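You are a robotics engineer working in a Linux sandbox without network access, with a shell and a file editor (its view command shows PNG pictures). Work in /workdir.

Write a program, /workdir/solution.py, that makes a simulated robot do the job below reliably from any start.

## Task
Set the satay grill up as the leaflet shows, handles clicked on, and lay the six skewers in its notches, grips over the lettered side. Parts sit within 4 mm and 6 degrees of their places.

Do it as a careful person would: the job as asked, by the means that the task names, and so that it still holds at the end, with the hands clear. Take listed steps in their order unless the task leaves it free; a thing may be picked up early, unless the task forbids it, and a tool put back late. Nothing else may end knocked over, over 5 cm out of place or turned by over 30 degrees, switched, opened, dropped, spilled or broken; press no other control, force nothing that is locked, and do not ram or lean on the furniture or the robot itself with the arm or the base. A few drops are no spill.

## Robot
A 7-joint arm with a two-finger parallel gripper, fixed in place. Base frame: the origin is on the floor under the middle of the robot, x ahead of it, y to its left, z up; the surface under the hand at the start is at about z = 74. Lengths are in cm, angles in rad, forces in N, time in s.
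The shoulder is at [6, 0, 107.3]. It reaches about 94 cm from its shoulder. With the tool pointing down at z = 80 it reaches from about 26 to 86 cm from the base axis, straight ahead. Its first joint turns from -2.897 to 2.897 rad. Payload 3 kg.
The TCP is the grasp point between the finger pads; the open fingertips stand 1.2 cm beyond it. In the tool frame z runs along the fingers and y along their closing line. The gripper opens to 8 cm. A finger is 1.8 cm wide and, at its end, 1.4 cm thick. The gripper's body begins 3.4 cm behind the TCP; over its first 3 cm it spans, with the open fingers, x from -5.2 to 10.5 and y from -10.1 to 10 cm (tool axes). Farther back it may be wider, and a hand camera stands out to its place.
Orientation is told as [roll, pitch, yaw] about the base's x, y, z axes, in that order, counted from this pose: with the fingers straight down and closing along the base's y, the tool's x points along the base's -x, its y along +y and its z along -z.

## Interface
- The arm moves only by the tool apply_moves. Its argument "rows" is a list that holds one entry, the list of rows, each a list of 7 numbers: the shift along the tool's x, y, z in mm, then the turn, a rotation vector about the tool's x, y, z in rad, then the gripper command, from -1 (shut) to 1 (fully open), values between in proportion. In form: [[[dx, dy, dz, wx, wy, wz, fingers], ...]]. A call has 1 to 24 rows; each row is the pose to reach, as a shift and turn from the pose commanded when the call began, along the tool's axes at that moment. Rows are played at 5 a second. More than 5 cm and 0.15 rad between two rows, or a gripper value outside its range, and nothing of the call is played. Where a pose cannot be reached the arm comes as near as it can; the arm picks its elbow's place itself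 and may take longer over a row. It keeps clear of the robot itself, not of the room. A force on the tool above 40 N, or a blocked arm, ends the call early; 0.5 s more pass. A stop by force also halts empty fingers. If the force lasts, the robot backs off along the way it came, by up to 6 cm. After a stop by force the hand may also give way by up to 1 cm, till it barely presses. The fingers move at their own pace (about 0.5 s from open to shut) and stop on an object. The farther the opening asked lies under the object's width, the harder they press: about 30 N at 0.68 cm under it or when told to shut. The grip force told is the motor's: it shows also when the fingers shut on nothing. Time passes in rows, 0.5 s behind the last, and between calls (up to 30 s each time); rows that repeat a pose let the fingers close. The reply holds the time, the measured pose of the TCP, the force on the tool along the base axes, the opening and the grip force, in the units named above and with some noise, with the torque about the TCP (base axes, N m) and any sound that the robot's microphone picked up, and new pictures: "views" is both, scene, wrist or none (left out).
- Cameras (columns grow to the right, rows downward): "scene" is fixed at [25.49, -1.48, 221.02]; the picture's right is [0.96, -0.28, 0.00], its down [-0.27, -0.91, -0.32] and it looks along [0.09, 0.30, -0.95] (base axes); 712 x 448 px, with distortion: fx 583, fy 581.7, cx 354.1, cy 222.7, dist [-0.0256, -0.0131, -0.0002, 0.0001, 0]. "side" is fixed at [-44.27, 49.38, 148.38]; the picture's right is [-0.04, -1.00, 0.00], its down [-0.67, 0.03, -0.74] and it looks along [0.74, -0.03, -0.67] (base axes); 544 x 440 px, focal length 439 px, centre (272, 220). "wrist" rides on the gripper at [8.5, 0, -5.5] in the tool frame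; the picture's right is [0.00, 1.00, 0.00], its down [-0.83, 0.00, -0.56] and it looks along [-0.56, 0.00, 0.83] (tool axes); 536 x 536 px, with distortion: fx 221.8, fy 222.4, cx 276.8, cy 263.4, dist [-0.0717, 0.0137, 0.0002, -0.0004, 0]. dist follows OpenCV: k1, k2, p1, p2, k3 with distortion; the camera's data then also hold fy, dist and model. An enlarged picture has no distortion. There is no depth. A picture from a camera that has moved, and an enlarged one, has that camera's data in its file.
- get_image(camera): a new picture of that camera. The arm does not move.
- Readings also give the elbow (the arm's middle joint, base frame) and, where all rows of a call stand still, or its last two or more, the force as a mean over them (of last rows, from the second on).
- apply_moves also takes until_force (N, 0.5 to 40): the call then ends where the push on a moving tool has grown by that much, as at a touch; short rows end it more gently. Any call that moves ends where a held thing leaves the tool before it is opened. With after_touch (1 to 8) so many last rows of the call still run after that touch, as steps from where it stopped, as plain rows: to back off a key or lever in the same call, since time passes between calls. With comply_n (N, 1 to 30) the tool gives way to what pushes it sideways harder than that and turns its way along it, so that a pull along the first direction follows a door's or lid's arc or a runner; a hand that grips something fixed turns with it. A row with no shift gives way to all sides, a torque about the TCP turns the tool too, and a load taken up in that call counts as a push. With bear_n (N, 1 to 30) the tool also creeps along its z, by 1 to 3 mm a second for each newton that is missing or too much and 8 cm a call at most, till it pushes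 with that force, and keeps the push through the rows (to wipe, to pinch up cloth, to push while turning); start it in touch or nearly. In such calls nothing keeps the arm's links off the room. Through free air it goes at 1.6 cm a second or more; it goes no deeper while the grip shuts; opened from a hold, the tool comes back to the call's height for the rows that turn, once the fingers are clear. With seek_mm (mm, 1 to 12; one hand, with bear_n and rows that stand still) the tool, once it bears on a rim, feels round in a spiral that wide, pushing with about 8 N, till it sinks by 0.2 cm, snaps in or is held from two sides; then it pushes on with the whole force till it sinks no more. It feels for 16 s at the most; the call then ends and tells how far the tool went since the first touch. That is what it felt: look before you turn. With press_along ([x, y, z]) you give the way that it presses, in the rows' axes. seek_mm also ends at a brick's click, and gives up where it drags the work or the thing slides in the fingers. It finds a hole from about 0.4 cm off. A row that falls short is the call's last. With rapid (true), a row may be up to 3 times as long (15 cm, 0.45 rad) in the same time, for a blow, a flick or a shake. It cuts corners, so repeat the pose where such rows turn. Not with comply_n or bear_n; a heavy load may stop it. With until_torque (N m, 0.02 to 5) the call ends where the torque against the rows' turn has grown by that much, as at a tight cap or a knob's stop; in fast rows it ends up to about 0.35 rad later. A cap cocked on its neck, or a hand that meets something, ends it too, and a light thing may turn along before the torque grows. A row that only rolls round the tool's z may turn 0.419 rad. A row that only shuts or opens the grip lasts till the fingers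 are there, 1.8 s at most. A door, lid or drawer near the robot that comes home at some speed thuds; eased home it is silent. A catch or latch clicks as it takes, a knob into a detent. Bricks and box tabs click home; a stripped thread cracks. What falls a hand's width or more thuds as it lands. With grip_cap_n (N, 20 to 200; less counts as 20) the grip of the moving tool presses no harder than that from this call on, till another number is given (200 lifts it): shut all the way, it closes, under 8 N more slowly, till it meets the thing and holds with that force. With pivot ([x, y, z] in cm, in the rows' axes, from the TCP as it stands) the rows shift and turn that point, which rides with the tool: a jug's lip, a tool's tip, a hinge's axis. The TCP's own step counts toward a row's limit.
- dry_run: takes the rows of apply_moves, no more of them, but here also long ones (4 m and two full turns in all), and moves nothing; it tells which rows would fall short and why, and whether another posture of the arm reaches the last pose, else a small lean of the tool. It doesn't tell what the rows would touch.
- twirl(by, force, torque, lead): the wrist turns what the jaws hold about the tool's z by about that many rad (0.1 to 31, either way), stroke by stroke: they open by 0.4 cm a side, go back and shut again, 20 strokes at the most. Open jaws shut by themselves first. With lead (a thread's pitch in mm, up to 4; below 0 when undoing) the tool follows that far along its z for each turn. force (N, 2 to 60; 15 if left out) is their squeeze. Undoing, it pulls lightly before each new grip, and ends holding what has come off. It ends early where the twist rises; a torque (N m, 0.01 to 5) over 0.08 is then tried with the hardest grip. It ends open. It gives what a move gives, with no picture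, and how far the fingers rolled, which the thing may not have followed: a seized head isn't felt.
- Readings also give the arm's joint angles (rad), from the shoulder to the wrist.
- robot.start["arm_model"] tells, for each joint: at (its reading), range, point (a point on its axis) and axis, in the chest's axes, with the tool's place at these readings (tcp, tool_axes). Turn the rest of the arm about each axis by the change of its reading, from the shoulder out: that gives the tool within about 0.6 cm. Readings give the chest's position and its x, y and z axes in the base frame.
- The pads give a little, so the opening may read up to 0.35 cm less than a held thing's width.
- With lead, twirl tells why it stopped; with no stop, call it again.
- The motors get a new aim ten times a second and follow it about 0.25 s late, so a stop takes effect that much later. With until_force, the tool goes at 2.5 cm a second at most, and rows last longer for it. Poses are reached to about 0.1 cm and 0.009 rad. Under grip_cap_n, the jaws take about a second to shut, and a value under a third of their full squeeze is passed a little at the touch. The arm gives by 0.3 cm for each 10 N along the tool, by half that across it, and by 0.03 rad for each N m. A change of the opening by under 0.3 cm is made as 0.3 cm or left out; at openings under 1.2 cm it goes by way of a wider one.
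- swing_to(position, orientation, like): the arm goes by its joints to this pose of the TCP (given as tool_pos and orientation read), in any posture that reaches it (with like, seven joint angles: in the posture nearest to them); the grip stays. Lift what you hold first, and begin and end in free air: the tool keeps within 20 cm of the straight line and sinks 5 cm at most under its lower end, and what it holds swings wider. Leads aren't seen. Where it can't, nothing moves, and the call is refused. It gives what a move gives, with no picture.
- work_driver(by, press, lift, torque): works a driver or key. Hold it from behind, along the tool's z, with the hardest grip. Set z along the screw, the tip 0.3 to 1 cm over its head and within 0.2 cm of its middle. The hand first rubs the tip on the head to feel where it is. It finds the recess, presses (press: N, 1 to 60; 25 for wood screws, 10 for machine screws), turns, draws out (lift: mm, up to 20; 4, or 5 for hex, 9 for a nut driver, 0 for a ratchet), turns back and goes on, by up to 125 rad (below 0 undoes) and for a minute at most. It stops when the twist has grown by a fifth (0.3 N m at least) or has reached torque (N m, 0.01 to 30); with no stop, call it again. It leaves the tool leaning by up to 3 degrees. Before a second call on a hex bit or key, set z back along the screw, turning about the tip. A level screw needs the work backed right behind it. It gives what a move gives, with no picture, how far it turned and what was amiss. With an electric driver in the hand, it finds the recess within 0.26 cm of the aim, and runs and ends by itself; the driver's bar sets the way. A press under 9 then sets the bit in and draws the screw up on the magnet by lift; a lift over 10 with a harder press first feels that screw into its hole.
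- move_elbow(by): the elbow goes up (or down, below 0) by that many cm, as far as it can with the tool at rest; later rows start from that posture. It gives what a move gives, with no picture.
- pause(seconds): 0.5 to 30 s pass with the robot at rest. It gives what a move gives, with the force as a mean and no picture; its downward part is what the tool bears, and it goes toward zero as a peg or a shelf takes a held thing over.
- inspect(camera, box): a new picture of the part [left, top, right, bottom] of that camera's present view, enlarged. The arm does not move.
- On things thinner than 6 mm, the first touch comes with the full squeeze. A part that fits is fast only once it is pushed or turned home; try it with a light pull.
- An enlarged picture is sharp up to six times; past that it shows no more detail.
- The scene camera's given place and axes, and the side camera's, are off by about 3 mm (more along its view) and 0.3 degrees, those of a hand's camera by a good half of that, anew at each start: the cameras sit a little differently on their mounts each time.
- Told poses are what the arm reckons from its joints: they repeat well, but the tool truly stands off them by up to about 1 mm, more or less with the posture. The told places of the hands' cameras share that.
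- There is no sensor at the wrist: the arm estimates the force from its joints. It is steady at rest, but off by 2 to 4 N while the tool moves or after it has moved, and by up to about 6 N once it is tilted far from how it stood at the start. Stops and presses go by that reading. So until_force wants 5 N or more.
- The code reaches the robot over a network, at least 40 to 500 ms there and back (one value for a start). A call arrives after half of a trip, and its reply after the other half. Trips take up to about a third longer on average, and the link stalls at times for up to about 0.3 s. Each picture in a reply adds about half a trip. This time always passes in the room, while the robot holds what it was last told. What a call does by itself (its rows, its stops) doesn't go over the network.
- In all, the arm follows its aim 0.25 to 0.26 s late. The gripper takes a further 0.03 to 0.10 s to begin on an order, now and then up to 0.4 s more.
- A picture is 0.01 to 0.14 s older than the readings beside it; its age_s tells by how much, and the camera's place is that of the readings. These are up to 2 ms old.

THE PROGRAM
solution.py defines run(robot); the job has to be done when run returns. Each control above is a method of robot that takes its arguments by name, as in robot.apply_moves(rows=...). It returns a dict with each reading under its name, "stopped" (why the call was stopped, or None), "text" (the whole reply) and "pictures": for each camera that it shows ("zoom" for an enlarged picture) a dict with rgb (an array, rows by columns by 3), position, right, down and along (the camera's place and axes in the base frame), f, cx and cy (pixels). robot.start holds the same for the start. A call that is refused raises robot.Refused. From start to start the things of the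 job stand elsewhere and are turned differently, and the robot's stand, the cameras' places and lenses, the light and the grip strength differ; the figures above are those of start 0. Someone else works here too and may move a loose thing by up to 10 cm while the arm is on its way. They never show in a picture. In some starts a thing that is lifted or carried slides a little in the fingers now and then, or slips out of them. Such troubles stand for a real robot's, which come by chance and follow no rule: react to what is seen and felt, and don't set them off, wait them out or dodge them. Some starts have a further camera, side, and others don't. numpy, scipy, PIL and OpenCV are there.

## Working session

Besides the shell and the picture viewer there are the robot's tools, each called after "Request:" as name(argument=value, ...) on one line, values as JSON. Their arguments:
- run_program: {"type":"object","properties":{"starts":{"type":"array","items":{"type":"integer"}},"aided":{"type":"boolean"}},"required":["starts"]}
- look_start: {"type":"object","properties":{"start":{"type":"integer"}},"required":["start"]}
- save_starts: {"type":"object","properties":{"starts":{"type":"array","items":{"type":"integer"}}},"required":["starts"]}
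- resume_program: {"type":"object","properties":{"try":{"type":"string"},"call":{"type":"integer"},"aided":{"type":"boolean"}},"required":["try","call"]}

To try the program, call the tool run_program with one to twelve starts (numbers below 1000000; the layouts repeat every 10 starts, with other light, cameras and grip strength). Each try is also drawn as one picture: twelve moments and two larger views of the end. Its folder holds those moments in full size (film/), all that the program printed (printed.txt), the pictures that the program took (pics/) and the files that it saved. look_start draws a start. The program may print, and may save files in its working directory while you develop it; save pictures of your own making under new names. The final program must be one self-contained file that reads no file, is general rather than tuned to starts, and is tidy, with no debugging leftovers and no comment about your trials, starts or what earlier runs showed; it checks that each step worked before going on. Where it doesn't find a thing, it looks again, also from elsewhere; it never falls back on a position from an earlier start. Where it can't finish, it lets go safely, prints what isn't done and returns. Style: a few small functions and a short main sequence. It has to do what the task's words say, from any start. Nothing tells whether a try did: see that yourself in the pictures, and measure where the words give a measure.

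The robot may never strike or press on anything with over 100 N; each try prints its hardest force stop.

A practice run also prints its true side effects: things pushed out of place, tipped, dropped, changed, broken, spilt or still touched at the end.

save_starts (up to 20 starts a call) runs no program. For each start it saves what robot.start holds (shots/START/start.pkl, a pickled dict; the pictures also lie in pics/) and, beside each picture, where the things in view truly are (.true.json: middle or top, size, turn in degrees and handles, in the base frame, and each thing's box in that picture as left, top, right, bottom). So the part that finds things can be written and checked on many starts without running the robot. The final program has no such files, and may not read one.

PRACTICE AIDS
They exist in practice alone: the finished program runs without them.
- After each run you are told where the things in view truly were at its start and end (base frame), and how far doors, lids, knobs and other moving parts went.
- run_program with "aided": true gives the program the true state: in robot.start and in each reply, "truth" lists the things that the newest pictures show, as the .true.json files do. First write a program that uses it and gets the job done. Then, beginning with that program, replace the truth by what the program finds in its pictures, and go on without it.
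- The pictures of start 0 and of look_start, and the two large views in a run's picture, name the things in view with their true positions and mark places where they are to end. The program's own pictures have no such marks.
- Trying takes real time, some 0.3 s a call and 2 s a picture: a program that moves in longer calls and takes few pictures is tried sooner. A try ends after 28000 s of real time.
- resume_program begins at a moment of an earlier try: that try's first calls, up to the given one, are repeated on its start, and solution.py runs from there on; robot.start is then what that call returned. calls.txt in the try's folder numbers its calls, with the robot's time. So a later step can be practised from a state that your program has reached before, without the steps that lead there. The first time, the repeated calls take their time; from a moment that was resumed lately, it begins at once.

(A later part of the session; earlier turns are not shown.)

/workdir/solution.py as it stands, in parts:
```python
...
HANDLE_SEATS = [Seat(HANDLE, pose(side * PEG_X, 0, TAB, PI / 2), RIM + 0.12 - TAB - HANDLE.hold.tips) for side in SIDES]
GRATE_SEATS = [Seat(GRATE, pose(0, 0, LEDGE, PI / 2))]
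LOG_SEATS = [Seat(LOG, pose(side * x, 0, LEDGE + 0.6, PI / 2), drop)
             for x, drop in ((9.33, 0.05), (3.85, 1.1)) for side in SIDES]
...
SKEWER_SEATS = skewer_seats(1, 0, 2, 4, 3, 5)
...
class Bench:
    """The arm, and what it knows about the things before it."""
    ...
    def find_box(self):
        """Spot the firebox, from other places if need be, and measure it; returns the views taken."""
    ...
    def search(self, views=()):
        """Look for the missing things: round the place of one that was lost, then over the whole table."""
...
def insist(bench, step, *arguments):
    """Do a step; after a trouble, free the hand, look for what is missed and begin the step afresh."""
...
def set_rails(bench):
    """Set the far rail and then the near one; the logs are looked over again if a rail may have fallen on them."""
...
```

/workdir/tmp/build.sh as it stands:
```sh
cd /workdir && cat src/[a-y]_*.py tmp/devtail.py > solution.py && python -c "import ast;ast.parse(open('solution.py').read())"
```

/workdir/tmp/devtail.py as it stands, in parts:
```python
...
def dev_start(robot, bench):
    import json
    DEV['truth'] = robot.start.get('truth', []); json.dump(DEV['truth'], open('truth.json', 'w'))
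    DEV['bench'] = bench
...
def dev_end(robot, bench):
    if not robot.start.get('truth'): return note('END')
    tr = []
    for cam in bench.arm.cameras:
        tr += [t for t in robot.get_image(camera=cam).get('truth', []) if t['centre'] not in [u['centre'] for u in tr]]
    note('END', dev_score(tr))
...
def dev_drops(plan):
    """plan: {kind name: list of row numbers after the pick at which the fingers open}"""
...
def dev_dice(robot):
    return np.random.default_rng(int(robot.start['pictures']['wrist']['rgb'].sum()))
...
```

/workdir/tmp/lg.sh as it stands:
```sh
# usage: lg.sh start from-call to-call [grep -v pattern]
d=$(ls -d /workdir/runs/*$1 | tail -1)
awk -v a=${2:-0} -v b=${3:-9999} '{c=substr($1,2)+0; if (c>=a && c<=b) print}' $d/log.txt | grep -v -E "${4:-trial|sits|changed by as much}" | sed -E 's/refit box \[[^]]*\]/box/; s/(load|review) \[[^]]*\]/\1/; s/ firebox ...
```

```bash
cd /workdir; sh tmp/build.sh; cat >> solution.py <<'EOF'
def run(robot):
    bench = Bench(robot); dev_start(robot, bench); dice = dev_dice(robot)
    plan = {'log': [], 'skewer': []}; dev_drops(plan)
    try:
        bench.search(bench.find_box())
        for seats in (HANDLE_SEATS, GRATE_SEATS): insist(bench, fill, seats)
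        insist(bench, fill, LOG_SEATS[:int(dice.integers(0, 4))])
        plan['log'].append(int(dice.integers(3, 18)))
        insist(bench, fill, LOG_SEATS)
        set_rails(bench)
        for n in (int(dice.integers(0, 3)), int(dice.integers(3, 6))):
            insist(bench, fill, SKEWER_SEATS[:n])
            plan['skewer'].append(int(dice.integers(3, 20)))
        insist(bench, fill, SKEWER_SEATS)
        insist(bench, return_stand)
    except Trouble as t:
        print('Stopped', t)
    dev_end(robot, bench)
EOF
```

```text
(no output)
```

Request:
run_program(starts=[400,401,402,403,404,405,406,407,408,409], aided=true)

```text
start 400: the program ran to its end; ended at 1066 s after 621 calls; force stops 0; side effects: none; picture: runs/103_start400/film.png
truly, at the start (base frame, cm): grill firebox middle [39.8, 41.1, 79.1], turned -46.0 degrees; fire grate middle [20.2, 57.0, 76.2], turned 46.0 degrees; charcoal log middle [9.3, 65.1, 75.7], turned 103.0 degrees; charcoal log middle [36.2, 80.6, 75.7], turned 87.0 degrees; charcoal log middle [12.3, 75.1, 75.7], turned -147.0 degrees; charcoal log middle [23.5, 80.1, 75.7], turned 25.0 degrees; notched rail middle [27.5, 29.0, 76.3], turned -41.0 degrees; notched rail middle [30.3, 32.3, 76.3], turned -41.0 degrees; shrimp skewer middle [47.5, 7.2, 75.4], turned -123.0 degrees; vegetable skewer middle [72.4, 19.7, 75.6], turned -150.0 degrees; shrimp skewer middle [56.6, 9.7, 75.5], turned 45.0 degrees; shrimp skewer middle [60.2, 13.3, 75.5], turned 45.0 degrees; vegetable skewer middle [67.7, 38.6, 74.8], turned -143.0 degrees; shrimp skewer middle [63.8, 16.9, 75.5], turned 45.0 degrees; grill handle middle [-5.2, 65.8, 75.2], turned -88.0 degrees; grill handle middle [3.4, 53.8, 75.2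], turned 150.0 degrees
truly, at the end (base frame, cm): grill firebox middle [39.8, 41.1, 79.1], turned -46.0 degrees; fire grate middle [39.9, 41.1, 80.4], turned -46.0 degrees; charcoal log middle [33.4, 47.8, 80.5], turned 134.0 degrees; charcoal log middle [42.6, 38.4, 80.5], turned -45.0 degrees; charcoal log middle [46.4, 34.4, 80.5], turned 135.0 degrees; charcoal log middle [37.1, 43.8, 80.5], turned -46.0 degrees; notched rail middle [35.3, 36.6, 84.0], turned -46.0 degrees; notched rail middle [44.4, 45.5, 84.0], turned -46.0 degrees; shrimp skewer middle [30.3, 47.5, 85.0], turned -46.0 degrees; vegetable skewer middle [33.3, 44.2, 85.0], turned -46.0 degrees; shrimp skewer middle [36.7, 41.1, 85.0], turned -46.0 degrees; shrimp skewer middle [39.7, 37.8, 85.0], turned -46.0 degrees; vegetable skewer middle [42.9, 34.7, 85.0], turned -46.0 degrees; shrimp skewer middle [45.9, 31.3, 85.0], turned -46.0 degrees; grill handle middle [51.2, 29.5, 81.7], turned -45.0 degrees; grill handle middle [28.4, 52.8, 81.7], turned 134.0 degrees
Trying again: the arm was stopped on its way (stopped in row 3: the held thing left the tool; the commanded pose is now the measured one)
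Trying again: the arm was stopped on its way (None)
Trying again: the log has slipped
Trying again: the arm was stopped on its way (None)
Trying again: the arm was stopped on its way (None)

start 401: the program ran to its end; ended at 771 s after 539 calls; force stops 0; side effects: none; picture: runs/103_start401/film.png
truly, at the start (base frame, cm): grill firebox middle [55.6, 33.3, 79.1], turned -47.0 degrees; fire grate middle [35.1, 54.7, 76.2], turned 60.0 degrees; charcoal log middle [18.4, 62.1, 75.7], turned -41.0 degrees; charcoal log middle [37.6, 77.9, 75.7], turned -71.0 degrees; charcoal log middle [22.8, 72.0, 75.7], turned 49.0 degrees; charcoal log middle [55.1, 50.7, 75.7], turned -134.0 degrees; notched rail middle [42.2, 22.3, 76.3], turned -46.0 degrees; notched rail middle [45.4, 25.4, 76.3], turned -46.0 degrees; shrimp skewer middle [64.1, -4.0, 75.1], turned -128.0 degrees; vegetable skewer middle [81.6, 13.4, 75.6], turned 45.0 degrees; shrimp skewer middle [70.7, 2.6, 75.5], turned 45.0 degrees; shrimp skewer middle [74.4, 6.2, 75.5], turned 45.0 degrees; vegetable skewer middle [86.1, 15.4, 75.6], turned -132.0 degrees; shrimp skewer middle [78.0, 9.8, 75.5], turned 45.0 degrees; grill handle middle [9.8, 56.2, 75.2], turned 31.0 degrees; grill handle middle [18.1, 44.9, 75.2], turned 59.0 degrees
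truly, at the end (base frame, cm): grill firebox middle [55.6, 33.3, 79.1], turned -47.0 degrees; fire grate middle [55.6, 33.3, 80.4], turned -48.0 degrees; charcoal log middle [49.3, 40.2, 80.5], turned -47.0 degrees; charcoal log middle [58.1, 30.6, 80.5], turned -48.0 degrees; charcoal log middle [61.9, 26.5, 80.5], turned -48.0 degrees; charcoal log middle [53.0, 36.3, 80.5], turned 132.0 degrees; notched rail middle [51.0, 29.0, 84.0], turned -47.0 degrees; notched rail middle [60.2, 37.7, 84.0], turned -47.0 degrees; shrimp skewer middle [46.4, 40.1, 85.0], turned -47.0 degrees; vegetable skewer middle [58.6, 26.9, 85.0], turned -47.0 degrees; shrimp skewer middle [52.2, 33.3, 85.0], turned -47.0 degrees; shrimp skewer middle [55.4, 30.1, 85.0], turned -47.0 degrees; vegetable skewer middle [49.3, 36.8, 85.0], turned -47.0 degrees; shrimp skewer middle [61.5, 23.5, 85.0], turned -47.0 degrees; grill handle middle [66.6, 21.3, 81.7], turned -48.0 degrees; grill handle middle [44.6, 45.3, 81.7], turned -46.0 degrees
Trying again: the arm was stopped on its way (None)
Trying again: the arm was stopped on its way (None)
Trying again: the arm was stopped on its way (None)

start 402: the program ran to its end; ended at 844 s after 386 calls; force stops 0; side effects: none; picture: runs/103_start402/film.png
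truly, at the start (base frame, cm): grill firebox middle [46.8, 34.4, 79.1], turned -51.0 degrees; fire grate middle [28.2, 53.8, 76.2], turned 49.0 degrees; charcoal log middle [5.3, 55.6, 75.7], turned -61.0 degrees; charcoal log middle [43.1, 79.4, 75.7], turned -140.0 degrees; charcoal log middle [37.4, 74.4, 75.7], turned -138.0 degrees; charcoal log middle [58.0, 48.3, 75.7], turned 3.0 degrees; notched rail middle [37.1, 17.5, 76.3], turned -50.0 degrees; notched rail middle [40.5, 20.3, 76.3], turned -50.0 degrees; shrimp skewer middle [58.3, -5.4, 75.1], turned -142.0 degrees; vegetable skewer middle [75.6, 11.9, 75.6], turned 40.0 degrees; shrimp skewer middle [63.8, 2.1, 75.5], turned 40.0 degrees; shrimp skewer middle [67.7, 5.4, 75.5], turned 40.0 degrees; vegetable skewer middle [72.3, 37.4, 74.8], turned -136.0 degrees; shrimp skewer middle [71.7, 8.6, 75.5], turned 40.0 degrees; grill handle middle [16.0, 39.3, 75.2], turned 79.0 degrees; grill handle middle [17.9, 60.5, 75.2], turned 118.0 degrees
truly, at the end (base frame, cm): grill firebox middle [46.8, 34.4, 79.1], turned -51.0 degrees; fire grate middle [46.8, 34.4, 80.4], turned -52.0 degrees; charcoal log middle [41.0, 41.8, 80.5], turned 134.0 degrees; charcoal log middle [44.9, 40.2, 81.8], turned 139.0 degrees; charcoal log middle [44.8, 36.8, 80.5], turned 112.0 degrees; charcoal log middle [52.7, 27.1, 80.5], turned -51.0 degrees; notched rail middle [37.1, 17.5, 76.3], turned -50.0 degrees; notched rail middle [40.5, 20.3, 76.3], turned -50.0 degrees; shrimp skewer middle [58.3, -5.4, 75.1], turned -142.0 degrees; vegetable skewer middle [75.6, 11.9, 75.6], turned 40.0 degrees; shrimp skewer middle [63.8, 2.1, 75.5], turned 40.0 degrees; shrimp skewer middle [67.7, 5.4, 75.5], turned 40.0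 degrees; vegetable skewer middle [72.3, 37.4, 74.8], turned -136.0 degrees; shrimp skewer middle [71.7, 8.6, 75.5], turned 40.0 degrees; grill handle middle [36.7, 47.1, 81.7], turned -51.0 degrees; grill handle middle [57.0, 21.6, 81.7], turned 130.0 degrees
Trying again: the arm was stopped on its way (None)
Trying again: the log is not where it was
Trying again: the log was not caught
Trying again: the log is not where it was
Trying again: the log was not caught
Trying again: the log is not where it was
Trying again: the log was not caught
Trying again: the log is not where it was
Trying again: the log was not caught
Stopped the log is not where it was

start 403: the program ran to its end; ended at 960 s after 564 calls; force stops 0; side effects: none; picture: runs/103_start403/film.png
truly, at the start (base frame, cm): grill firebox middle [52.0, 14.6, 79.1], turned -92.0 degrees; fire grate middle [53.0, 41.7, 76.2], turned 0.0 degrees; charcoal log middle [44.5, 60.5, 75.7], turned -143.0 degrees; charcoal log middle [71.4, 32.0, 75.7], turned 77.0 degrees; charcoal log middle [56.3, 57.9, 75.7], turned -175.0 degrees; charcoal log middle [66.7, 57.7, 75.7], turned 74.0 degrees; notched rail middle [35.3, 18.3, 76.3], turned -91.0 degrees; notched rail middle [39.7, 18.2, 76.3], turned -91.0 degrees; shrimp skewer middle [36.0, -12.8, 75.5], turned 2.0 degrees; vegetable skewer middle [69.2, 13.7, 74.8], turned -163.0 degrees; shrimp skewer middle [42.3, -18.3, 75.5], turned -3.0 degrees; shrimp skewer middle [47.4, -18.5, 75.5], turned -3.0 degrees; vegetable skewer middle [60.3, -21.4, 75.6], turned 2.0 degrees; shrimp skewer middle [52.5, -18.7, 75.5], turned -3.0 degrees; grill handle middle [34.4, 48.6, 75.2], turned -21.0 degrees; grill handle middle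 [33.1, 63.1, 75.2], turned 53.0 degrees
truly, at the end (base frame, cm): grill firebox middle [52.0, 14.6, 79.1], turned -92.0 degrees; fire grate middle [52.0, 14.6, 80.4], turned -92.0 degrees; charcoal log middle [52.3, 24.0, 80.5], turned 88.0 degrees; charcoal log middle [51.7, 5.2, 80.5], turned -92.0 degrees; charcoal log middle [52.0, 18.5, 80.5], turned 88.0 degrees; charcoal log middle [51.9, 10.6, 80.5], turned -91.0 degrees; notched rail middle [45.7, 14.7, 84.0], turned -92.0 degrees; notched rail middle [58.4, 14.5, 84.0], turned -92.0 degrees; shrimp skewer middle [50.1, 25.9, 85.0], turned -92.0 degrees; vegetable skewer middle [49.5, 7.9, 85.0], turned -92.0 degrees; shrimp skewer middle [49.7, 16.9, 85.0], turned -92.0 degrees; shrimp skewer middle [49.5, 12.5, 85.0], turned -91.0 degrees; vegetable skewer middle [49.8, 21.4, 85.0], turned -92.0 degrees; shrimp skewer middle [49.3, 3.5, 85.0], turned -91.0 degrees; grill handle middle [52.5, 30.9, 81.7], turned -92.0 degrees; grill handle middle [51.6, -1.7, 81.7], turned -91.0 degrees
Trying again: the arm was stopped on its way (None)
Trying again: the arm was stopped on its way (None)
Trying again: the arm was stopped on its way (None)

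start 404: the program ran to its end; ended at 903 s after 568 calls; force stops 0; side effects: none; picture: runs/103_start404/film.png
truly, at the start (base frame, cm): grill firebox middle [58.7, 22.6, 79.1], turned -41.0 degrees; fire grate middle [37.7, 39.0, 76.2], turned 48.0 degrees; charcoal log middle [16.9, 55.0, 75.7], turned -80.0 degrees; charcoal log middle [42.0, 71.8, 75.7], turned -67.0 degrees; charcoal log middle [33.5, 63.1, 75.7], turned 123.0 degrees; charcoal log middle [29.2, 50.2, 75.7], turned -68.0 degrees; notched rail middle [42.2, 8.3, 76.3], turned -49.0 degrees; notched rail middle [45.5, 11.2, 76.3], turned -49.0 degrees; shrimp skewer middle [61.3, -14.3, 75.2], turned -135.0 degrees; vegetable skewer middle [82.6, -1.9, 75.6], turned 45.0 degrees; shrimp skewer middle [71.8, -12.7, 75.5], turned 45.0 degrees; shrimp skewer middle [75.4, -9.1, 75.5], turned 45.0 degrees; vegetable skewer middle [86.2, 1.7, 75.6], turned 45.0 degrees; shrimp skewer middle [79.0, -5.5, 75.5], turned 45.0 degrees; grill handle middle [13.9, 40.1, 75.2], turned -78.0 degrees; grill handle middle [25.9, 24.2, 75.2], turned -106.0 degrees
truly, at the end (base frame, cm): grill firebox middle [58.7, 22.6, 79.1], turned -41.0 degrees; fire grate middle [58.6, 22.6, 80.4], turned 139.0 degrees; charcoal log middle [65.7, 16.4, 80.5], turned -41.0 degrees; charcoal log middle [61.4, 20.0, 80.5], turned -41.0 degrees; charcoal log middle [55.7, 25.0, 80.5], turned 139.0 degrees; charcoal log middle [51.6, 28.5, 80.5], turned -41.0 degrees; notched rail middle [62.9, 27.3, 84.0], turned -41.0 degrees; notched rail middle [54.5, 17.9, 84.0], turned -41.0 degrees; shrimp skewer middle [48.6, 28.0, 85.0], turned -41.0 degrees; vegetable skewer middle [52.1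, 25.3, 85.0], turned 139.0 degrees; shrimp skewer middle [55.5, 22.3, 85.0], turned -41.0 degrees; shrimp skewer middle [58.9, 19.3, 85.0], turned -41.0 degrees; vegetable skewer middle [62.2, 16.3, 85.0], turned -41.0 degrees; shrimp skewer middle [65.6, 13.4, 85.0], turned -41.0 degrees; grill handle middle [71.0, 11.9, 81.7], turned -41.0 degrees; grill handle middle [46.4, 33.2, 81.7], turned 140.0 degrees
Trying again: the arm was stopped on its way (None)
Trying again: the arm was stopped on its way (stopped in row 3: the held thing left the tool; the commanded pose is now the measured one)
Trying again: the arm was stopped on its way (None)
Trying again: the vegetable skewer is not where it was
Trying again: the arm was stopped on its way (None)

start 405: the program ran to its end; ended at 2022 s after 857 calls; force stops 0; side effects: none; picture: runs/103_start405/film.png
truly, at the start (base frame, cm): grill firebox middle [47.7, 41.4, 79.1], turned -40.0 degrees; fire grate middle [31.5, 60.9, 76.2], turned 46.0 degrees; charcoal log middle [5.0, 70.5, 75.7], turned -13.0 degrees; charcoal log middle [19.4, 74.0, 75.7], turned -112.0 degrees; charcoal log middle [51.3, 59.7, 75.7], turned -41.0 degrees; charcoal log middle [44.1, 78.2, 75.7], turned -141.0 degrees; notched rail middle [33.6, 29.8, 76.3], turned -44.0 degrees; notched rail middle [36.6, 33.0, 76.3], turned -44.0 degrees; shrimp skewer middle [60.2, 1.9, 75.5], turned 45.0 degrees; vegetable skewer middle [74.5, 16.4, 75.6], turned 45.0 degrees; shrimp skewer middle [63.8, 5.5, 75.5], turned 45.0 degrees; shrimp skewer middle [67.3, 9.2, 75.5], turned 45.0 degrees; vegetable skewer middle [82.7, 22.6, 75.4], turned -103.0 degrees; shrimp skewer middle [70.9, 12.8, 75.5], turned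 45.0 degrees; grill handle middle [9.2, 56.0, 75.2], turned 76.0 degrees; grill handle middle [18.1, 43.9, 75.2], turned 54.0 degrees
truly, at the end (base frame, cm): grill firebox middle [47.7, 41.4, 79.1], turned -40.0 degrees; fire grate middle [47.8, 41.4, 80.4], turned -40.0 degrees; charcoal log middle [44.8, 44.0, 80.5], turned -40.0 degrees; charcoal log middle [54.8, 35.4, 80.5], turned 140.0 degrees; charcoal log middle [40.5, 47.4, 80.5], turned 140.0 degrees; charcoal log middle [50.7, 38.9, 80.5], turned 141.0 degrees; notched rail middle [43.6, 36.5, 84.0], turned -40.0 degrees; notched rail middle [51.7, 46.4, 84.0], turned -40.0 degrees; shrimp skewer middle [37.5, 46.8, 85.0], turned -40.0 degrees; vegetable skewer middle [54.8, 32.4, 85.2], turned -124.0 degrees; shrimp skewer middle [51.4, 35.4, 85.0], turned -40.0 degrees; shrimp skewer middle [44.4, 41.0, 85.0], turned -40.0 degrees; vegetable skewer middle [68.1, 35.4, 80.1], turned 109.0 degrees; shrimp skewer middle [47.9, 38.2, 85.0], turned -39.0 degrees; grill handle middle [60.2, 31.0, 81.7], turned -41.0 degrees; grill handle middle [35.2, 51.9, 81.7], turned -40.0 degrees
Trying again: the arm was stopped on its way (None)
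Trying again: the log is not where it was
Trying again: the arm was stopped on its way (None)
Trying again: no vegetable skewer was found
Trying again: no vegetable skewer was found
Trying again: no vegetable skewer was found
Trying again: the vegetable skewer is not where it was
Trying again: a shrimp skewer is not in its place
Trying again: no shrimp skewer was found
Trying again: the shrimp skewer is not where it was
Trying again: the arm was stopped on its way (None)
Trying again: a vegetable skewer is not in its place
Trying again: the vegetable skewer is not where it was
Trying again: a shrimp skewer is not in its place
Trying again: no shrimp skewer was found
Trying again: the shrimp skewer is not where it was
Trying again: a vegetable skewer is not in its place
Stopped the vegetable skewer is not where it was

start 406: the program ran to its end; ended at 1573 s after 709 calls; force stops 0; side effects: none; picture: runs/103_start406/film.png
truly, at the start (base frame, cm): grill firebox middle [41.5, 40.5, 79.1], turned -42.0 degrees; fire grate middle [22.1, 59.9, 76.2], turned 45.0 degrees; charcoal log middle [3.5, 70.9, 75.7], turned -31.0 degrees; charcoal log middle [16.2, 75.3, 75.7], turned -101.0 degrees; charcoal log middle [37.6, 74.4, 75.7], turned -124.0 degrees; charcoal log middle [25.2, 83.9, 75.7], turned 138.0 degrees; notched rail middle [26.3, 30.0, 76.3], turned -47.0 degrees; notched rail middle [29.5, 33.0, 76.3], turned -47.0 degrees; shrimp skewer middle [50.6, 1.2, 75.2], turned 38.0 degrees; vegetable skewer middle [67.2, 19.7, 75.6], turned 47.0 degrees; shrimp skewer middle [56.7, 8.5, 75.5], turned 47.0 degrees; shrimp skewer middle [60.2, 12.2, 75.5], turned 47.0 degrees; vegetable skewer middle [62.1, 40.7, 74.8], turned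 -116.0 degrees; shrimp skewer middle [63.7, 16.0, 75.5], turned 47.0 degrees; grill handle middle [2.3, 54.5, 75.2], turned 54.0 degrees; grill handle middle [10.6, 44.1, 75.2], turned 67.0 degrees
truly, at the end (base frame, cm): grill firebox middle [41.5, 40.5, 79.1], turned -42.0 degrees; fire grate middle [41.5, 40.5, 80.4], turned -42.0 degrees; charcoal log middle [34.6, 46.7, 80.5], turned -43.0 degrees; charcoal log middle [48.4, 34.2, 80.5], turned 137.0 degrees; charcoal log middle [38.6, 43.1, 80.5], turned 138.0 degrees; charcoal log middle [44.3, 37.9, 80.5], turned 137.0 degrees; notched rail middle [37.3, 35.7, 84.0], turned -42.0 degrees; notched rail middle [45.8, 45.2, 84.0], turned -42.0 degrees; shrimp skewer middle [31.8, 46.4, 85.1], turned -42.0 degrees; vegetable skewer middle [57.8, 40.8, 81.7], turned -31.0 degrees; shrimp skewer middle [38.2, 40.2, 85.1], turned -42.0 degrees; shrimp skewer middle [60.1, 12.2, 75.5], turned 47.0 degrees; vegetable skewer middle [35.1, 43.3, 85.1], turned -42.0 degrees; shrimp skewer middle [63.6, 15.9, 75.5], turned 47.0 degrees; grill handle middle [53.5, 29.5, 81.7], turned -43.0 degrees; grill handle middle [29.4, 51.5, 81.7], turned -43.0 degrees
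Trying again: the arm was stopped on its way (None)
Trying again: the arm was stopped on its way (None)
Trying again: no vegetable skewer was found
Trying again: no vegetable skewer was found
Trying again: no vegetable skewer was found
Trying again: no vegetable skewer was found
Trying again: no vegetable skewer was found
Trying again: no vegetable skewer was found
Trying again: no vegetable skewer was found
Trying again: no vegetable skewer was found
Stopped no vegetable skewer was found

start 407: the program ran to its end; ended at 275 s after 150 calls; force stops 0; side effects: none; picture: runs/103_start407/film.png
truly, at the start (base frame, cm): grill firebox middle [41.3, 49.9, 79.1], turned -36.0 degrees; fire grate middle [19.9, 65.1, 76.2], turned 44.0 degrees; charcoal log middle [-0.3, 80.8, 75.7], turned 137.0 degrees; charcoal log middle [16.7, 78.6, 75.7], turned 50.0 degrees; charcoal log middle [45.9, 65.3, 75.7], turned -144.0 degrees; charcoal log middle [30.0, 83.1, 75.7], turned 132.0 degrees; notched rail middle [28.7, 35.7, 76.3], turned -45.0 degrees; notched rail middle [31.8, 38.8, 76.3], turned -45.0 degrees; shrimp skewer middle [46.1, 13.1, 74.7], turned 46.0 degrees; vegetable skewer middle [68.1, 29.4, 75.6], turned 51.0 degrees; shrimp skewer middle [58.3, 13.1, 75.5], turned -129.0 degrees; shrimp skewer middle [61.7, 21.4, 75.5], turned 51.0 degrees; vegetable skewer middle [74.7, 31.7, 75.6], turned -138.0 degrees; shrimp skewer middle [64.9, 25.4, 75.5], turned 51.0 degrees; grill handle middle [2.3, 64.5, 75.2], turned 83.0 degrees; grill handle middle [10.4, 48.2, 75.2], turned -137.0 degrees
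truly, at the end (base frame, cm): grill firebox middle [41.3, 49.9, 79.1], turned -36.0 degrees; fire grate middle [41.3, 49.9, 80.4], turned -36.0 degrees; charcoal log middle [-0.3, 80.8, 75.7], turned 137.0 degrees; charcoal log middle [35.0, 57.4, 81.1], turned 111.0 degrees; charcoal log middle [45.9, 65.3, 75.7], turned -144.0 degrees; charcoal log middle [30.0, 83.1, 75.7], turned 132.0 degrees; notched rail middle [28.7, 35.7, 76.3], turned -45.0 degrees; notched rail middle [31.8, 38.8, 76.3], turned -45.0 degrees; shrimp skewer middle [46.1, 13.1, 74.7], turned 46.0 degrees; vegetable skewer middle [68.1, 29.4, 75.6], turned 51.0 degrees; shrimp skewer middle [58.3, 13.1, 75.5], turned -129.0 degrees; shrimp skewer middle [61.7, 21.4, 75.5], turned 51.0 degrees; vegetable skewer middle [74.7, 31.7, 75.6], turned -138.0 degrees; shrimp skewer middle [64.9, 25.4, 75.5], turned 51.0 degrees; grill handle middle [54.4, 40.2, 81.7], turned -36.0 degrees; grill handle middle [28.2, 59.5, 81.7], turned 144.0 degrees
Trying again: the arm was stopped on its way (stopped in row 5: the held thing left the tool; the commanded pose is now the measured one)
Trying again: the arm was stopped on its way (None)
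Trying again: the place for the next part is out of reach
Trying again: the place for the next part is out of reach
Trying again: the place for the next part is out of reach
Trying again: the place for the next part is out of reach
Trying again: the place for the next part is out of reach
Trying again: the place for the next part is out of reach
Trying again: the place for the next part is out of reach
Trying again: the place for the next part is out of reach
Stopped the place for the next part is out of reach

start 408: the program ran to its end; ended at 1041 s after 670 calls; force stops 0; side effects: none; picture: runs/103_start408/film.png
truly, at the start (base frame, cm): grill firebox middle [60.0, 15.6, 79.1], turned -94.0 degrees; fire grate middle [58.0, 41.7, 76.2], turned 0.0 degrees; charcoal log middle [49.2, 54.1, 75.7], turned 0.0 degrees; charcoal log middle [55.0, 53.1, 75.7], turned -2.0 degrees; charcoal log middle [62.1, 55.5, 75.7], turned -3.0 degrees; charcoal log middle [73.2, 54.8, 75.7], turned -147.0 degrees; notched rail middle [41.4, 18.1, 76.3], turned -98.0 degrees; notched rail middle [45.8, 17.5, 76.3], turned -98.0 degrees; shrimp skewer middle [40.8, -17.7, 75.5], turned -1.0 degrees; vegetable skewer middle [61.2, -17.9, 75.6], turned -1.0 degrees; shrimp skewer middle [45.9, -17.7, 75.5], turned -1.0 degrees; shrimp skewer middle [51.0, -17.8, 75.5], turned -1.0 degrees; vegetable skewer middle [83.1, -12.5, 74.8], turned 163.0 degrees; shrimp skewer middle [56.1, -17.8, 75.5], turned -1.0 degrees; grill handle middle [57.9, 66.7, 75.2], turned 100.0 degrees; grill handle middle [40.5, 49.2, 75.2], turned 1.0 degrees
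truly, at the end (base frame, cm): grill firebox middle [60.0, 15.6, 79.1], turned -94.0 degrees; fire grate middle [59.9, 15.6, 80.4], turned -94.0 degrees; charcoal log middle [60.7, 24.9, 80.5], turned -94.0 degrees; charcoal log middle [60.4, 19.5, 80.5], turned 86.0 degrees; charcoal log middle [59.3, 6.3, 80.5], turned -94.0 degrees; charcoal log middle [59.6, 11.8, 80.5], turned 86.0 degrees; notched rail middle [66.3, 15.2, 84.0], turned -94.0 degrees; notched rail middle [53.7, 15.9, 84.0], turned -94.0 degrees; shrimp skewer middle [58.5, 26.9, 85.0], turned -93.0 degrees; vegetable skewer middle [58.1, 22.4, 85.0], turned -94.0 degrees; shrimp skewer middle [57.9, 17.9, 85.0], turned -94.0 degrees; shrimp skewer middle [57.4, 13.5, 85.0], turned -94.0 degrees; vegetable skewer middle [57.2, 8.9, 85.0], turned -94.0 degrees; shrimp skewer middle [56.8, 4.5, 85.0], turned -94.0 degrees; grill handle middle [58.9, -0.7, 81.7], turned 86.0 degrees; grill handle middle [61.1, 31.8, 81.7], turned -93.0 degrees
Trying again: the arm was stopped on its way (stopped in row 3: the held thing left the tool; the commanded pose is now the measured one)
Trying again: the arm was stopped on its way (None)
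Trying again: the arm was stopped on its way (stopped in row 3: the held thing left the tool; the commanded pose is now the measured one)
Trying again: the arm was stopped on its way (None)
Trying again: the arm was stopped on its way (stopped in row 4: the held thing left the tool; the commanded pose is now the measured one)
Trying again: the arm was stopped on its way (None)

start 409: the program ran to its end; ended at 848 s after 564 calls; force stops 0; side effects: none; picture: runs/103_start409/film.png
truly, at the start (base frame, cm): grill firebox middle [39.6, 45.7, 79.1], turned 137.0 degrees; fire grate middle [15.9, 58.4, 76.2], turned 41.0 degrees; charcoal log middle [-11.6, 60.9, 75.7], turned 38.0 degrees; charcoal log middle [-1.9, 75.0, 75.7], turned 41.0 degrees; charcoal log middle [35.2, 78.9, 75.7], turned 78.0 degrees; charcoal log middle [17.1, 80.9, 75.7], turned -49.0 degrees; notched rail middle [23.8, 24.9, 76.3], turned -44.0 degrees; notched rail middle [26.9, 28.0, 76.3], turned -44.0 degrees; shrimp skewer middle [46.9, 5.8, 75.5], turned 45.0 degrees; vegetable skewer middle [61.2, 20.3, 75.6], turned 45.0 degrees; shrimp skewer middle [50.5, 9.4, 75.5], turned 45.0 degrees; shrimp skewer middle [54.0, 13.0, 75.5], turned 45.0 degrees; vegetable skewer middle [75.8, 29.5, 74.9], turned 101.0 degrees; shrimp skewer middle [57.6, 16.7, 75.5], turned 45.0 degrees; grill handle middle [6.2, 63.3, 75.2], turned 143.0 degrees; grill handle middle [21.5, 41.7, 75.2], turned -137.0 degrees
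truly, at the end (base frame, cm): grill firebox middle [39.6, 45.7, 79.1], turned 137.0 degrees; fire grate middle [39.6, 45.7, 80.4], turned 137.0 degrees; charcoal log middle [46.5, 39.4, 80.5], turned 137.0 degrees; charcoal log middle [32.9, 52.2, 80.5], turned -43.0 degrees; charcoal log middle [36.8, 48.3, 80.5], turned 137.0 degrees; charcoal log middle [42.5, 43.1, 80.5], turned 137.0 degrees; notched rail middle [35.3, 41.1, 84.0], turned -43.0 degrees; notched rail middle [44.0, 50.2, 84.0], turned -43.0 degrees; shrimp skewer middle [49.3, 39.5, 85.0], turned 136.0 degrees; vegetable skewer middle [46.1, 42.8, 85.0], turned 137.0 degrees; shrimp skewer middle [42.9, 45.8, 85.0], turned 137.0 degrees; shrimp skewer middle [39.6, 48.9, 85.0], turned 137.0 degrees; vegetable skewer middle [36.3, 52.0, 85.0], turned 137.0 degrees; shrimp skewer middle [33.1, 55.1, 85.0], turned 137.0 degrees; grill handle middle [51.4, 34.5, 81.7], turned -43.0 degrees; grill handle middle [27.8, 56.9, 81.7], turned -44.0 degrees
Trying again: the arm was stopped on its way (None)
Trying again: the arm was stopped on its way (None)
Trying again: the arm was stopped on its way (None)
```

```bash
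cd /workdir; cp old/final_v4.py solution.py; for d in runs/103_*; do echo "== $d"; grep -E "FORCED|left the tool|END" $d/log.txt | grep -v TROUBLE | cut -c1-150; done
```

```text
== runs/103_start400
[38 92s] reply stopped in row 3: the held thing left the tool; the commanded pose is now the measured one at [3.44 53.58 81.44 -119.5 -0.11 179.71] of
[256 450s] FORCED DROP log [37.9 54.79 88.12 -156.91 -0.23 179.98]
[468 796s] FORCED DROP shrimp skewer [38.61 31.79 91.53 -116.51 0.04 -179.95]
[586 998s] FORCED DROP shrimp skewer [45.86 24.3 91.55 -117.45 0. -179.98]
[618 1063s] END worst 0.20 log4 [0. 0.1 0.] a1 t120
== runs/103_start401
[132 209s] FORCED DROP log [51.13 49.64 88.16 -95.58 0.05 179.98]
[384 555s] FORCED DROP shrimp skewer [38.7 33.01 90.28 -137.41 0. 180.]
[478 682s] FORCED DROP shrimp skewer [80.36 0.19 84.98 -44.61 0.52 -179.6]
[536 770s] END worst 0.31 log9 [0. 0. 0.] a-1 t180; shri-11 [0. 0.3 0.] a0 t0
== runs/103_start402
[248 432s] FORCED DROP log [47.1 38.12 88.67 -120.71 -0.1 180.]
[383 842s] END worst 45.60 log-9 [-0.1 0.1 0.] a5 t0; log-4 [0.8 0. 0.] a-17 t0; log4 [5.5 0. 0.] a0 t0; rail0 [7. -7.4 -7.7] a1 t0; rail0 [7. -20.1 -
== runs/103_start403
[148 254s] FORCED DROP log [69.69 28.28 82.15 -31.2 -0.22 179.8]
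[390 617s] FORCED DROP shrimp skewer [46.27 -0.9 91.71 -132.44 0.04 179.79]
[473 788s] FORCED DROP vegetable skewer [45.35 10.56 91.56 -12.16 0.05 179.95]
[561 958s] END worst 0.18
== runs/103_start404
[113 197s] FORCED DROP log [33.78 47.58 81.45 -153.42 0.1 -179.74]
[291 453s] reply stopped in row 3: the held thing left the tool; the commanded pose is now the measured one at [41.61 10.39 82.6 -50.23 -0.11 -179.83]
[364 588s] FORCED DROP vegetable skewer [77.08 4.98 90.25 -71.39 -9.34 -178.49]
[476 768s] FORCED DROP vegetable skewer [87.55 0.39 86.58 -45.11 -26.03 -177.26]
[565 901s] END worst 4.69 vege-7 [0. -4.7 0.] a-180 t180
== runs/103_start405
[117 201s] FORCED DROP log [30.67 57.76 86.22 -120.35 0.05 179.9]
[362 570s] FORCED DROP vegetable skewer [53.63 35.39 90.54 -159.72 -0.92 179.58]
[688 1522s] FORCED DROP shrimp skewer [49.34 25.67 91.48 -129.79 0. -180.]
[854 2020s] END worst 20.47 vege-7 [20.4 -2.1 0.2] a-84 t90; vege7 [6.9 -2.1 0.2] a-84 t90; shri11 [-4.6 0.2 0.] a0 t0
== runs/103_start406
[210 313s] FORCED DROP log [39.96 46.42 88.62 -132.56 -0.03 179.99]
[353 503s] FORCED DROP vegetable skewer [53.34 31.45 91.6 -85.81 0.04 179.78]
[706 1552s] END worst 13.50 log4 [-0.1 -0.1 0.] a-1 t120; shri-11 [0.1 0.3 0.] a0 t0; vege7 [-13.4 0.2 0.] a0 t0; shri2 [-4.5 0. 0.] a0 t0; shri11 [-1
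== runs/103_start407
[89 150s] reply stopped in row 5: the held thing left the tool; the commanded pose is now the measured one at [19.79 65.04 86.33 -45.01 -15.13 -179.89
[132 221s] FORCED DROP log [31.27 54.44 88.86 -120.18 -0.01 -180.]
[147 272s] END worst 43.80 log-9 [-0.2 2.4 0.6] a-33 t118; log9 [-18.8 2.4 0.6] a-33 t118; log-4 [-5.6 2.4 0.6] a-33 t118; log4 [-13.4 2.4 0.6] a-33 t
== runs/103_start408
[124 215s] reply stopped in row 3: the held thing left the tool; the commanded pose is now the measured one at [49.2 57.43 81.4 -89.99 0.11 179.89] of
[168 280s] FORCED DROP log [62.23 27.34 88.08 -139.99 -0.22 179.99]
[281 454s] reply stopped in row 3: the held thing left the tool; the commanded pose is now the measured one at [64.06 51.42 81.36 -57.1 -0.29 179.71] 
[444 681s] FORCED DROP shrimp skewer [54.33 5.9 91.41 -149.82 -0.05 179.86]
[542 852s] reply stopped in row 4: the held thing left the tool; the commanded pose is now the measured one at [80.52 -1.92 81.53 -108.04 13.98 -179.8
[605 947s] FORCED DROP shrimp skewer [50.96 -26.25 84.92 -90.62 0.57 -179.89]
[667 1039s] END worst 0.18 log-4 [0. 0.1 0.] a0 t180
== runs/103_start409
[162 256s] FORCED DROP log [25.02 60.58 88.01 18.34 0.03 -180.]
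[355 533s] FORCED DROP vegetable skewer [66. 21.65 91.57 -26.22 0.4 -179.92]
[479 716s] FORCED DROP shrimp skewer [59.79 26.46 91.41 -8.19 -0.07 179.98]
[561 847s] END worst 0.32 shri-11 [0. 0.3 0.] a-1 t0
```

```bash
cd /workdir; W=190 sh tmp/lg.sh 103_start407 84 150 | cut -c1-190 | head -50
```

```text
[88] pinch grate -0.060 0.990 35.800
[89] reply stopped in row 5: the held thing left the tool at [19.79 65.04 86.33 -45.01 -15.13 -179.89] off [-0.6 0.04 2.18 0. -0. -0.01] F [-1.2, -0.5, 0.7]
[89] TROUBLE the arm was stopped on its way (stopped in row 5: the held thing left the tool)
[96] finds leaflet [(np.float64(0.39), 0.21, 56), (np.float64(0.35), 0.1, 62), (np.float64(0.34), 0.0, 5), (np.float64(0.34), 0.16, 65), (np.float64(0.31), 0.14, 71), (np.float64(0.31), 0.28
[96] finds grate [(np.float64(0.65), 0.99, 1204), (np.float64(0.64), 0.99, 1204), (np.float64(0.43), 0.68, 1171), (np.float64(0.4), 0.68, 1153), (np.float64(0.38), 0.42, 1156), (np.float64(0
[96] seen [19.89 65.19 74.02 135.65 -0.01 -0.04] s=0.99 n=1204 err=[0.1 0. 0.1 -0.3] grate
[96] PLAN grate [19.89 65.19 74.02 135.65 -0.01 -0.04] grip [0. 0. 4.19 0. 15. 0.] 2.600 None
[99] locate [19.9 65.14 74.03 135.67 -0.04 0.] s=1.00 n=426 err=[0. 0. 0.1 -0.3] grate
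[101] locate [19.87 65.13 74.05 135.65 -0.03 0.05] s=0.98 n=376 err=[0. 0. 0.1 -0.3] grate
[104] pinch grate 0.037 0.990 36.000
[107] load s=0.85 n=352 err=[0. 0. 0. 0.6] grate moved [0.03 -0.02 0.03 0.24 -0.02 -0.08]
[107] box s=0.97 n=106 err=[0. 0. 0.1 -0.3]
[109] load s=0.81 n=352 err=[0.1 0. 0.1 0.2] grate moved [-0.03 0. 0.01 -0.12 0.03 0.]
[109] box s=0.98 n=132 err=[0. 0. 0. -0.3]
[114] load s=0.81 n=338 err=[0. 0. 0.1 0.] grate moved [-0.02 0.01 0.01 0.03 0.02 0.06]
[114] box s=1.00 n=40 err=[0. 0. 0. -0.4]
[114] lowered 0.022
[119] box s=0.98 n=252 err=[0. -0.1 0. -0.4]
[119] review s=0.82 n=405 err=[-0.1 0. 0.1 -0.1] grate off [0.05 -0.02 0.01 0.28 0. 0.01]
[119] PLAN log [16.57 78.66 74. 140.55 0.1 -0.01] grip [-3.3 0. 2.4 0. 0. 0.] 5.500 None
[122] locate [16.64 78.67 74. 140.54 0.11 0.] s=0.88 n=179 err=[0.1 0. 0. 0.5] log
[124] locate [16.61 78.69 74. 140.4 0.13 0.02] s=0.91 n=179 err=[0.1 0. 0. 0.4] log
[130] pinch log 0.022 3.780 35.800
[132] FORCED DROP log [31.27 54.44 88.86 -120.18 -0.01 -180.]
[133] TROUBLE the arm was stopped on its way (None)
[140] finds leaflet [(np.float64(0.41), 0.07, 43), (np.float64(0.34), 0.15, 13), (np.float64(0.32), 0.13, 16), (np.float64(0.32), 0.87, 71)]
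[140] seen [23.19 32.07 74.04 -44.77 0.05 1.5] s=0.87 n=71 leaflet
[140] finds log [(np.float64(0.67), 0.28, 140), (np.float64(0.42), 0.06, 480), (np.float64(0.34), 0.31, 185), (np.float64(0.32), 0.11, 304)]
[140] RUMMAGED [25.12 55.84 100.79 76.48 0.88 -1.84] s=0.99 n=27 err=[9.8 -2.1 21.4 55.5] tilt=118 log
[147] finds log [(np.float64(0.69), 0.21, 179), (np.float64(0.47), 0.45, 72), (np.float64(0.42), 0.96, 25), (np.float64(0.42), 0.55, 229), (np.float64(0.4), 0.61, 72), (np.float64(0.37), 0.3
[147] seen [95.19 76.58 74.04 111.75 0.01 0.] s=0.96 n=25 err=[19.8 46.5 0. -14.2] log
[147] TROUBLE the place for the next part is out of reach
[147] TROUBLE the place for the next part is out of reach
[147] TROUBLE the place for the next part is out of reach
[147] TROUBLE the place for the next part is out of reach
[147] TROUBLE the place for the next part is out of reach
[147] TROUBLE the place for the next part is out of reach
[147] TROUBLE the place for the next part is out of reach
[147] TROUBLE the place for the next part is out of reach
[147] TROUBLE the place for the next part is out of reach
[147] END worst 43.80 log-9 [-0.2 2.4 0.6] a-33 t118; log9 [-18.8 2.4 0.6] a-33 t118; log-4 [-5.6 2.4 0.6] a-33 t118; log4 [-13.4 2.4 0.6] a-33 t118; rail0 [-1.2 -8.2 -7.7] a-9 t0
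```

```bash
cd /workdir; W=170 sh tmp/lg.sh 103_start402 245 320 | grep -v "box s=" | head -40
```

```text
[246] pinch log -0.058 3.810 25.800
[248] FORCED DROP log [47.1 38.12 88.67 -120.71 -0.1 180.]
[249] TROUBLE the arm was stopped on its way (None)
[256] finds log [(np.float64(0.65), 0.15, 330), (np.float64(0.36), 0.15, 232)]
[256] RUMMAGED [49.22 30.25 78.27 -141.57 -0.44 -13.47] s=0.37 n=462 err=[-0.7 4.6 -0.5 -0.6] log
[264] finds log [(np.float64(0.76), 0.4, 81), (np.float64(0.71), 0.73, 66), (np.float64(0.61), 0.14, 107), (np.float64(0.54), 0.0, 133), (np.float64(0.45), 0.0, 0), (np.f
[264] seen [16.73 29.09 74.04 135.21 -0.02 -0.07] s=0.73 n=66 err=[26.3 -7.7 -4.8 -88.8] log
[264] PLAN log [16.73 29.09 74.04 135.21 -0.02 -0.07] grip [3.3 0. 2.4 0. 0. 0.] 5.500 None
[267] locate [16.59 28.59 74.04 134.91 -0.02 -0.08] s=0.18 n=158 err=[26.7 -7.4 -4.8 -89.1] log
[267] TROUBLE the log is not where it was
[275] finds log [(np.float64(0.5), 0.14, 473), (np.float64(0.49), 0.12, 480), (np.float64(0.42), 0.1, 322), (np.float64(0.41), 0.23, 472), (np.float64(0.38), 0.08, 322), 
[275] RUMMAGED [23.28 23.86 75.37 135.64 -1.61 2.25] s=0.31 n=423 err=[24.8 3.9 -3.4 -66.4] log
[282] finds log [(np.float64(0.76), 0.38, 91), (np.float64(0.7), 0.73, 59), (np.float64(0.62), 0.29, 132), (np.float64(0.54), 0.0, 113), (np.float64(0.48), 0.36, 89), (np
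[282] seen [17.16 28.72 74.04 135.02 0.01 0.02] s=0.73 n=59 err=[26.2 -7.2 -4.8 -89.] log
[282] PLAN log [17.16 28.72 74.04 135.02 0.01 0.02] grip [3.3 0. 2.4 0. 0. 0.] 5.500 None
[285] locate [17.6 28.7 74.04 135.4 0.01 0.02] s=0.20 n=158 err=[25.9 -6.8 -4.8 -88.6] log
[287] locate [16.77 21.14 74.04 59.69 -0.01 -0.01] s=0.22 n=131 err=[31.8 -2. -4.8 15.7] log
[290] pinch log -0.029 0.000 20.300
[291] TROUBLE the log was not caught
[291] PLAN log [17.16 28.72 74.04 135.02 0.01 0.02] grip [3.3 0. 2.4 0. 0. 0.] 5.500 None
[294] locate [16.65 28.53 74.04 135.15 0.02 0.02] s=0.19 n=158 err=[26.7 -7.4 -4.8 -88.8] log
[294] TROUBLE the log is not where it was
[302] finds log [(np.float64(0.55), 0.12, 480), (np.float64(0.47), 0.14, 473), (np.float64(0.47), 0.19, 451), (np.float64(0.45), 0.08, 309), (np.float64(0.42), 0.2, 287),
[302] RUMMAGED [23.57 23.66 75.38 -44.15 2.8 -1.79] s=0.30 n=423 err=[24.6 4.2 -3.4 -66.2] log
[309] finds log [(np.float64(0.77), 0.37, 91), (np.float64(0.7), 0.67, 66), (np.float64(0.62), 0.32, 120), (np.float64(0.52), 0.0, 110), (np.float64(0.48), 0.24, 84), (np
[309] seen [16.69 29.09 74.04 135.41 -0.02 -0.08] s=0.67 n=66 err=[26.3 -7.8 -4.8 -88.6] log
[309] PLAN log [16.69 29.09 74.04 135.41 -0.02 -0.08] grip [3.3 0. 2.4 0. 0. 0.] 5.500 None
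[312] locate [18. 22.6 74.04 141.07 0. -0.01] s=0.22 n=140 err=[29.9 -2.2 -4.8 -82.9] log
[314] locate [16.32 21.75 74.04 48.29 0.01 0.01] s=0.22 n=136 err=[31.7 -2.7 -4.8 4.3] log
[320] pinch log -0.033 0.000 20.700
```

```bash
cd /workdir; for d in runs/09[4-7]_* runs/103_* runs/08[1-9]_* runs/09[01]_*; do [ -f $d/log.txt ] || continue; grep -q "rough box" $d/log.txt || continue; l=$(grep -m1 "seen.*leaflet" $d/log.txt | awk '{print $1 $(NF-2) $(NF-1)}'); b=$(grep -m1 "seen.*board" $d/log.txt | awk '{print $1}'); echo "${d#runs/???_start}:$l$b"; done | tr '\n' ' '; echo; grep -m3 "finds leaflet" runs/103_start407/log.txt | sed 's/np.float64//g' | cut -c1-250; grep -E "seen.*leaflet" runs/097_start367/log.txt | cut -c1-200; python - <<'EOF'
import cv2,numpy as np,glob
ims=[]
for d,ns in (('103_start407',[24,26,28,30]),('103_start402',[251,254,256])):
    fs=sorted(glob.glob(f'/workdir/runs/{d}/pics/*_wrist.png'))
    import json
    L=[json.loads(l)[:2] for l in open(f'/workdir/runs/{d}/looks.txt')]; W=[c for c,n in L if n=='wrist']
    print(W[:10])
    pick=[W.index(c) for c in W if (d.endswith('407') and 17<c<31) or (d.endswith('402') and 249<c<257)]
    for i in pick:
        im=cv2.imread(fs[i+1]); cv2.putText(im,f'{d[-3:]} {W[i]}',(5,20),0,0.7,(0,255,255),2); ims.append(im)
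ims=(ims+[ims[0]*0]*6)[:6]
cv2.imwrite('/workdir/tmp/v.png',np.vstack([np.hstack(ims[:3]),np.hstack(ims[3:])]))
EOF
```

```text
330:[25s=0.95n=176[25 331:[24s=0.90n=190[24 332:[24s=0.89n=175[24 333:[25s=0.87n=183[25 334:[22s=0.96n=172[22 335:[23s=0.88n=156[23 336:[25s=0.98n=173[25 337:[24s=0.87n=185[24 338:[25s=0.83n=169[25 339:[25s=0.87n=172[25 340:[26s=0.89n=181[26 341:[24s=0.95n=186[24 342:[25s=0.93n=176[25 343:[25s=0.95n=187[25 344:[24s=0.83n=171[24 345:[24s=0.90n=156[24 346:[26s=0.86n=178[26 347:[25s=0.85n=187[25 348:[25s=0.80n=171[25 349:[25s=0.89n=174[25 350:[24s=0.97n=177[24 351:[24s=0.86n=186[24 352:[25s=0.92n=184[25 353:[26 354:[24s=0.94n=167[24 355:[23s=0.95n=158[23 356:[24s=0.97n=169[24 357:[25 358:[25s=0.93n=167[25 359:[26s=0.84n=175[26 360:[25s=0.95n=171[25 361:[23s=0.96n=186[23 362:[24s=0.91n=172[24 363:[25s=0.83n=182[25 364:[24s=0.96n=166[24 365:[24s=0.93n=160[24 366:[24s=0.89n=170[24 367:[24s=0.92n=187[24 368:[24s=0.81n=168[24 369:[25s=0.94n=177[25 400:[26s=0.96n=181[26 401:[24s=0.90n=193[24 402:[25s=0.89n=177[25 403:[24s=0.92n=181[24 404:[23s=0.91n=168[23 405:[23s=0.94n=164[23 406:[26s=0.87n=175[26 407:[140s=0.87n=71[23 408:[25s=0.84n=170[25 409:[24s=0.82n=173[24 220:[25s=0.86n=178[25 221:[22s=0.87n=194[22 222:[25s=0.94n=178[25 223:[25 224:[24s=0.87n=172[24 225:[25s=0.89n=157[25 226:[24s=0.88n=173[24 227:[23s=0.91n=187[23 228:[25s=0.99n=165[25 229:[25s=0.86n=173[25 
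[23 38s] finds leaflet [((0.5), 0.18, 147), ((0.48), 0.0, 0), ((0.42), 0.0, 0), ((0.42), 0.0, 0), ((0.42), 0.19, 59), ((0.42), 0.0, 0)]
[96 166s] finds leaflet [((0.39), 0.21, 56), ((0.35), 0.1, 62), ((0.34), 0.0, 5), ((0.34), 0.16, 65), ((0.31), 0.14, 71), ((0.31), 0.28, 119)]
[140 240s] finds leaflet [((0.41), 0.07, 43), ((0.34), 0.15, 13), ((0.32), 0.13, 16), ((0.32), 0.87, 71)]
[24 42s] seen [65.12 55.28 74.13 -45.6 0.16 0.39] s=0.92 n=187 leaflet
[2, 4, 7, 10, 12, 19, 22, 26, 28, 34]
[2, 5, 8, 11, 14, 21, 24, 28, 30, 36]
```

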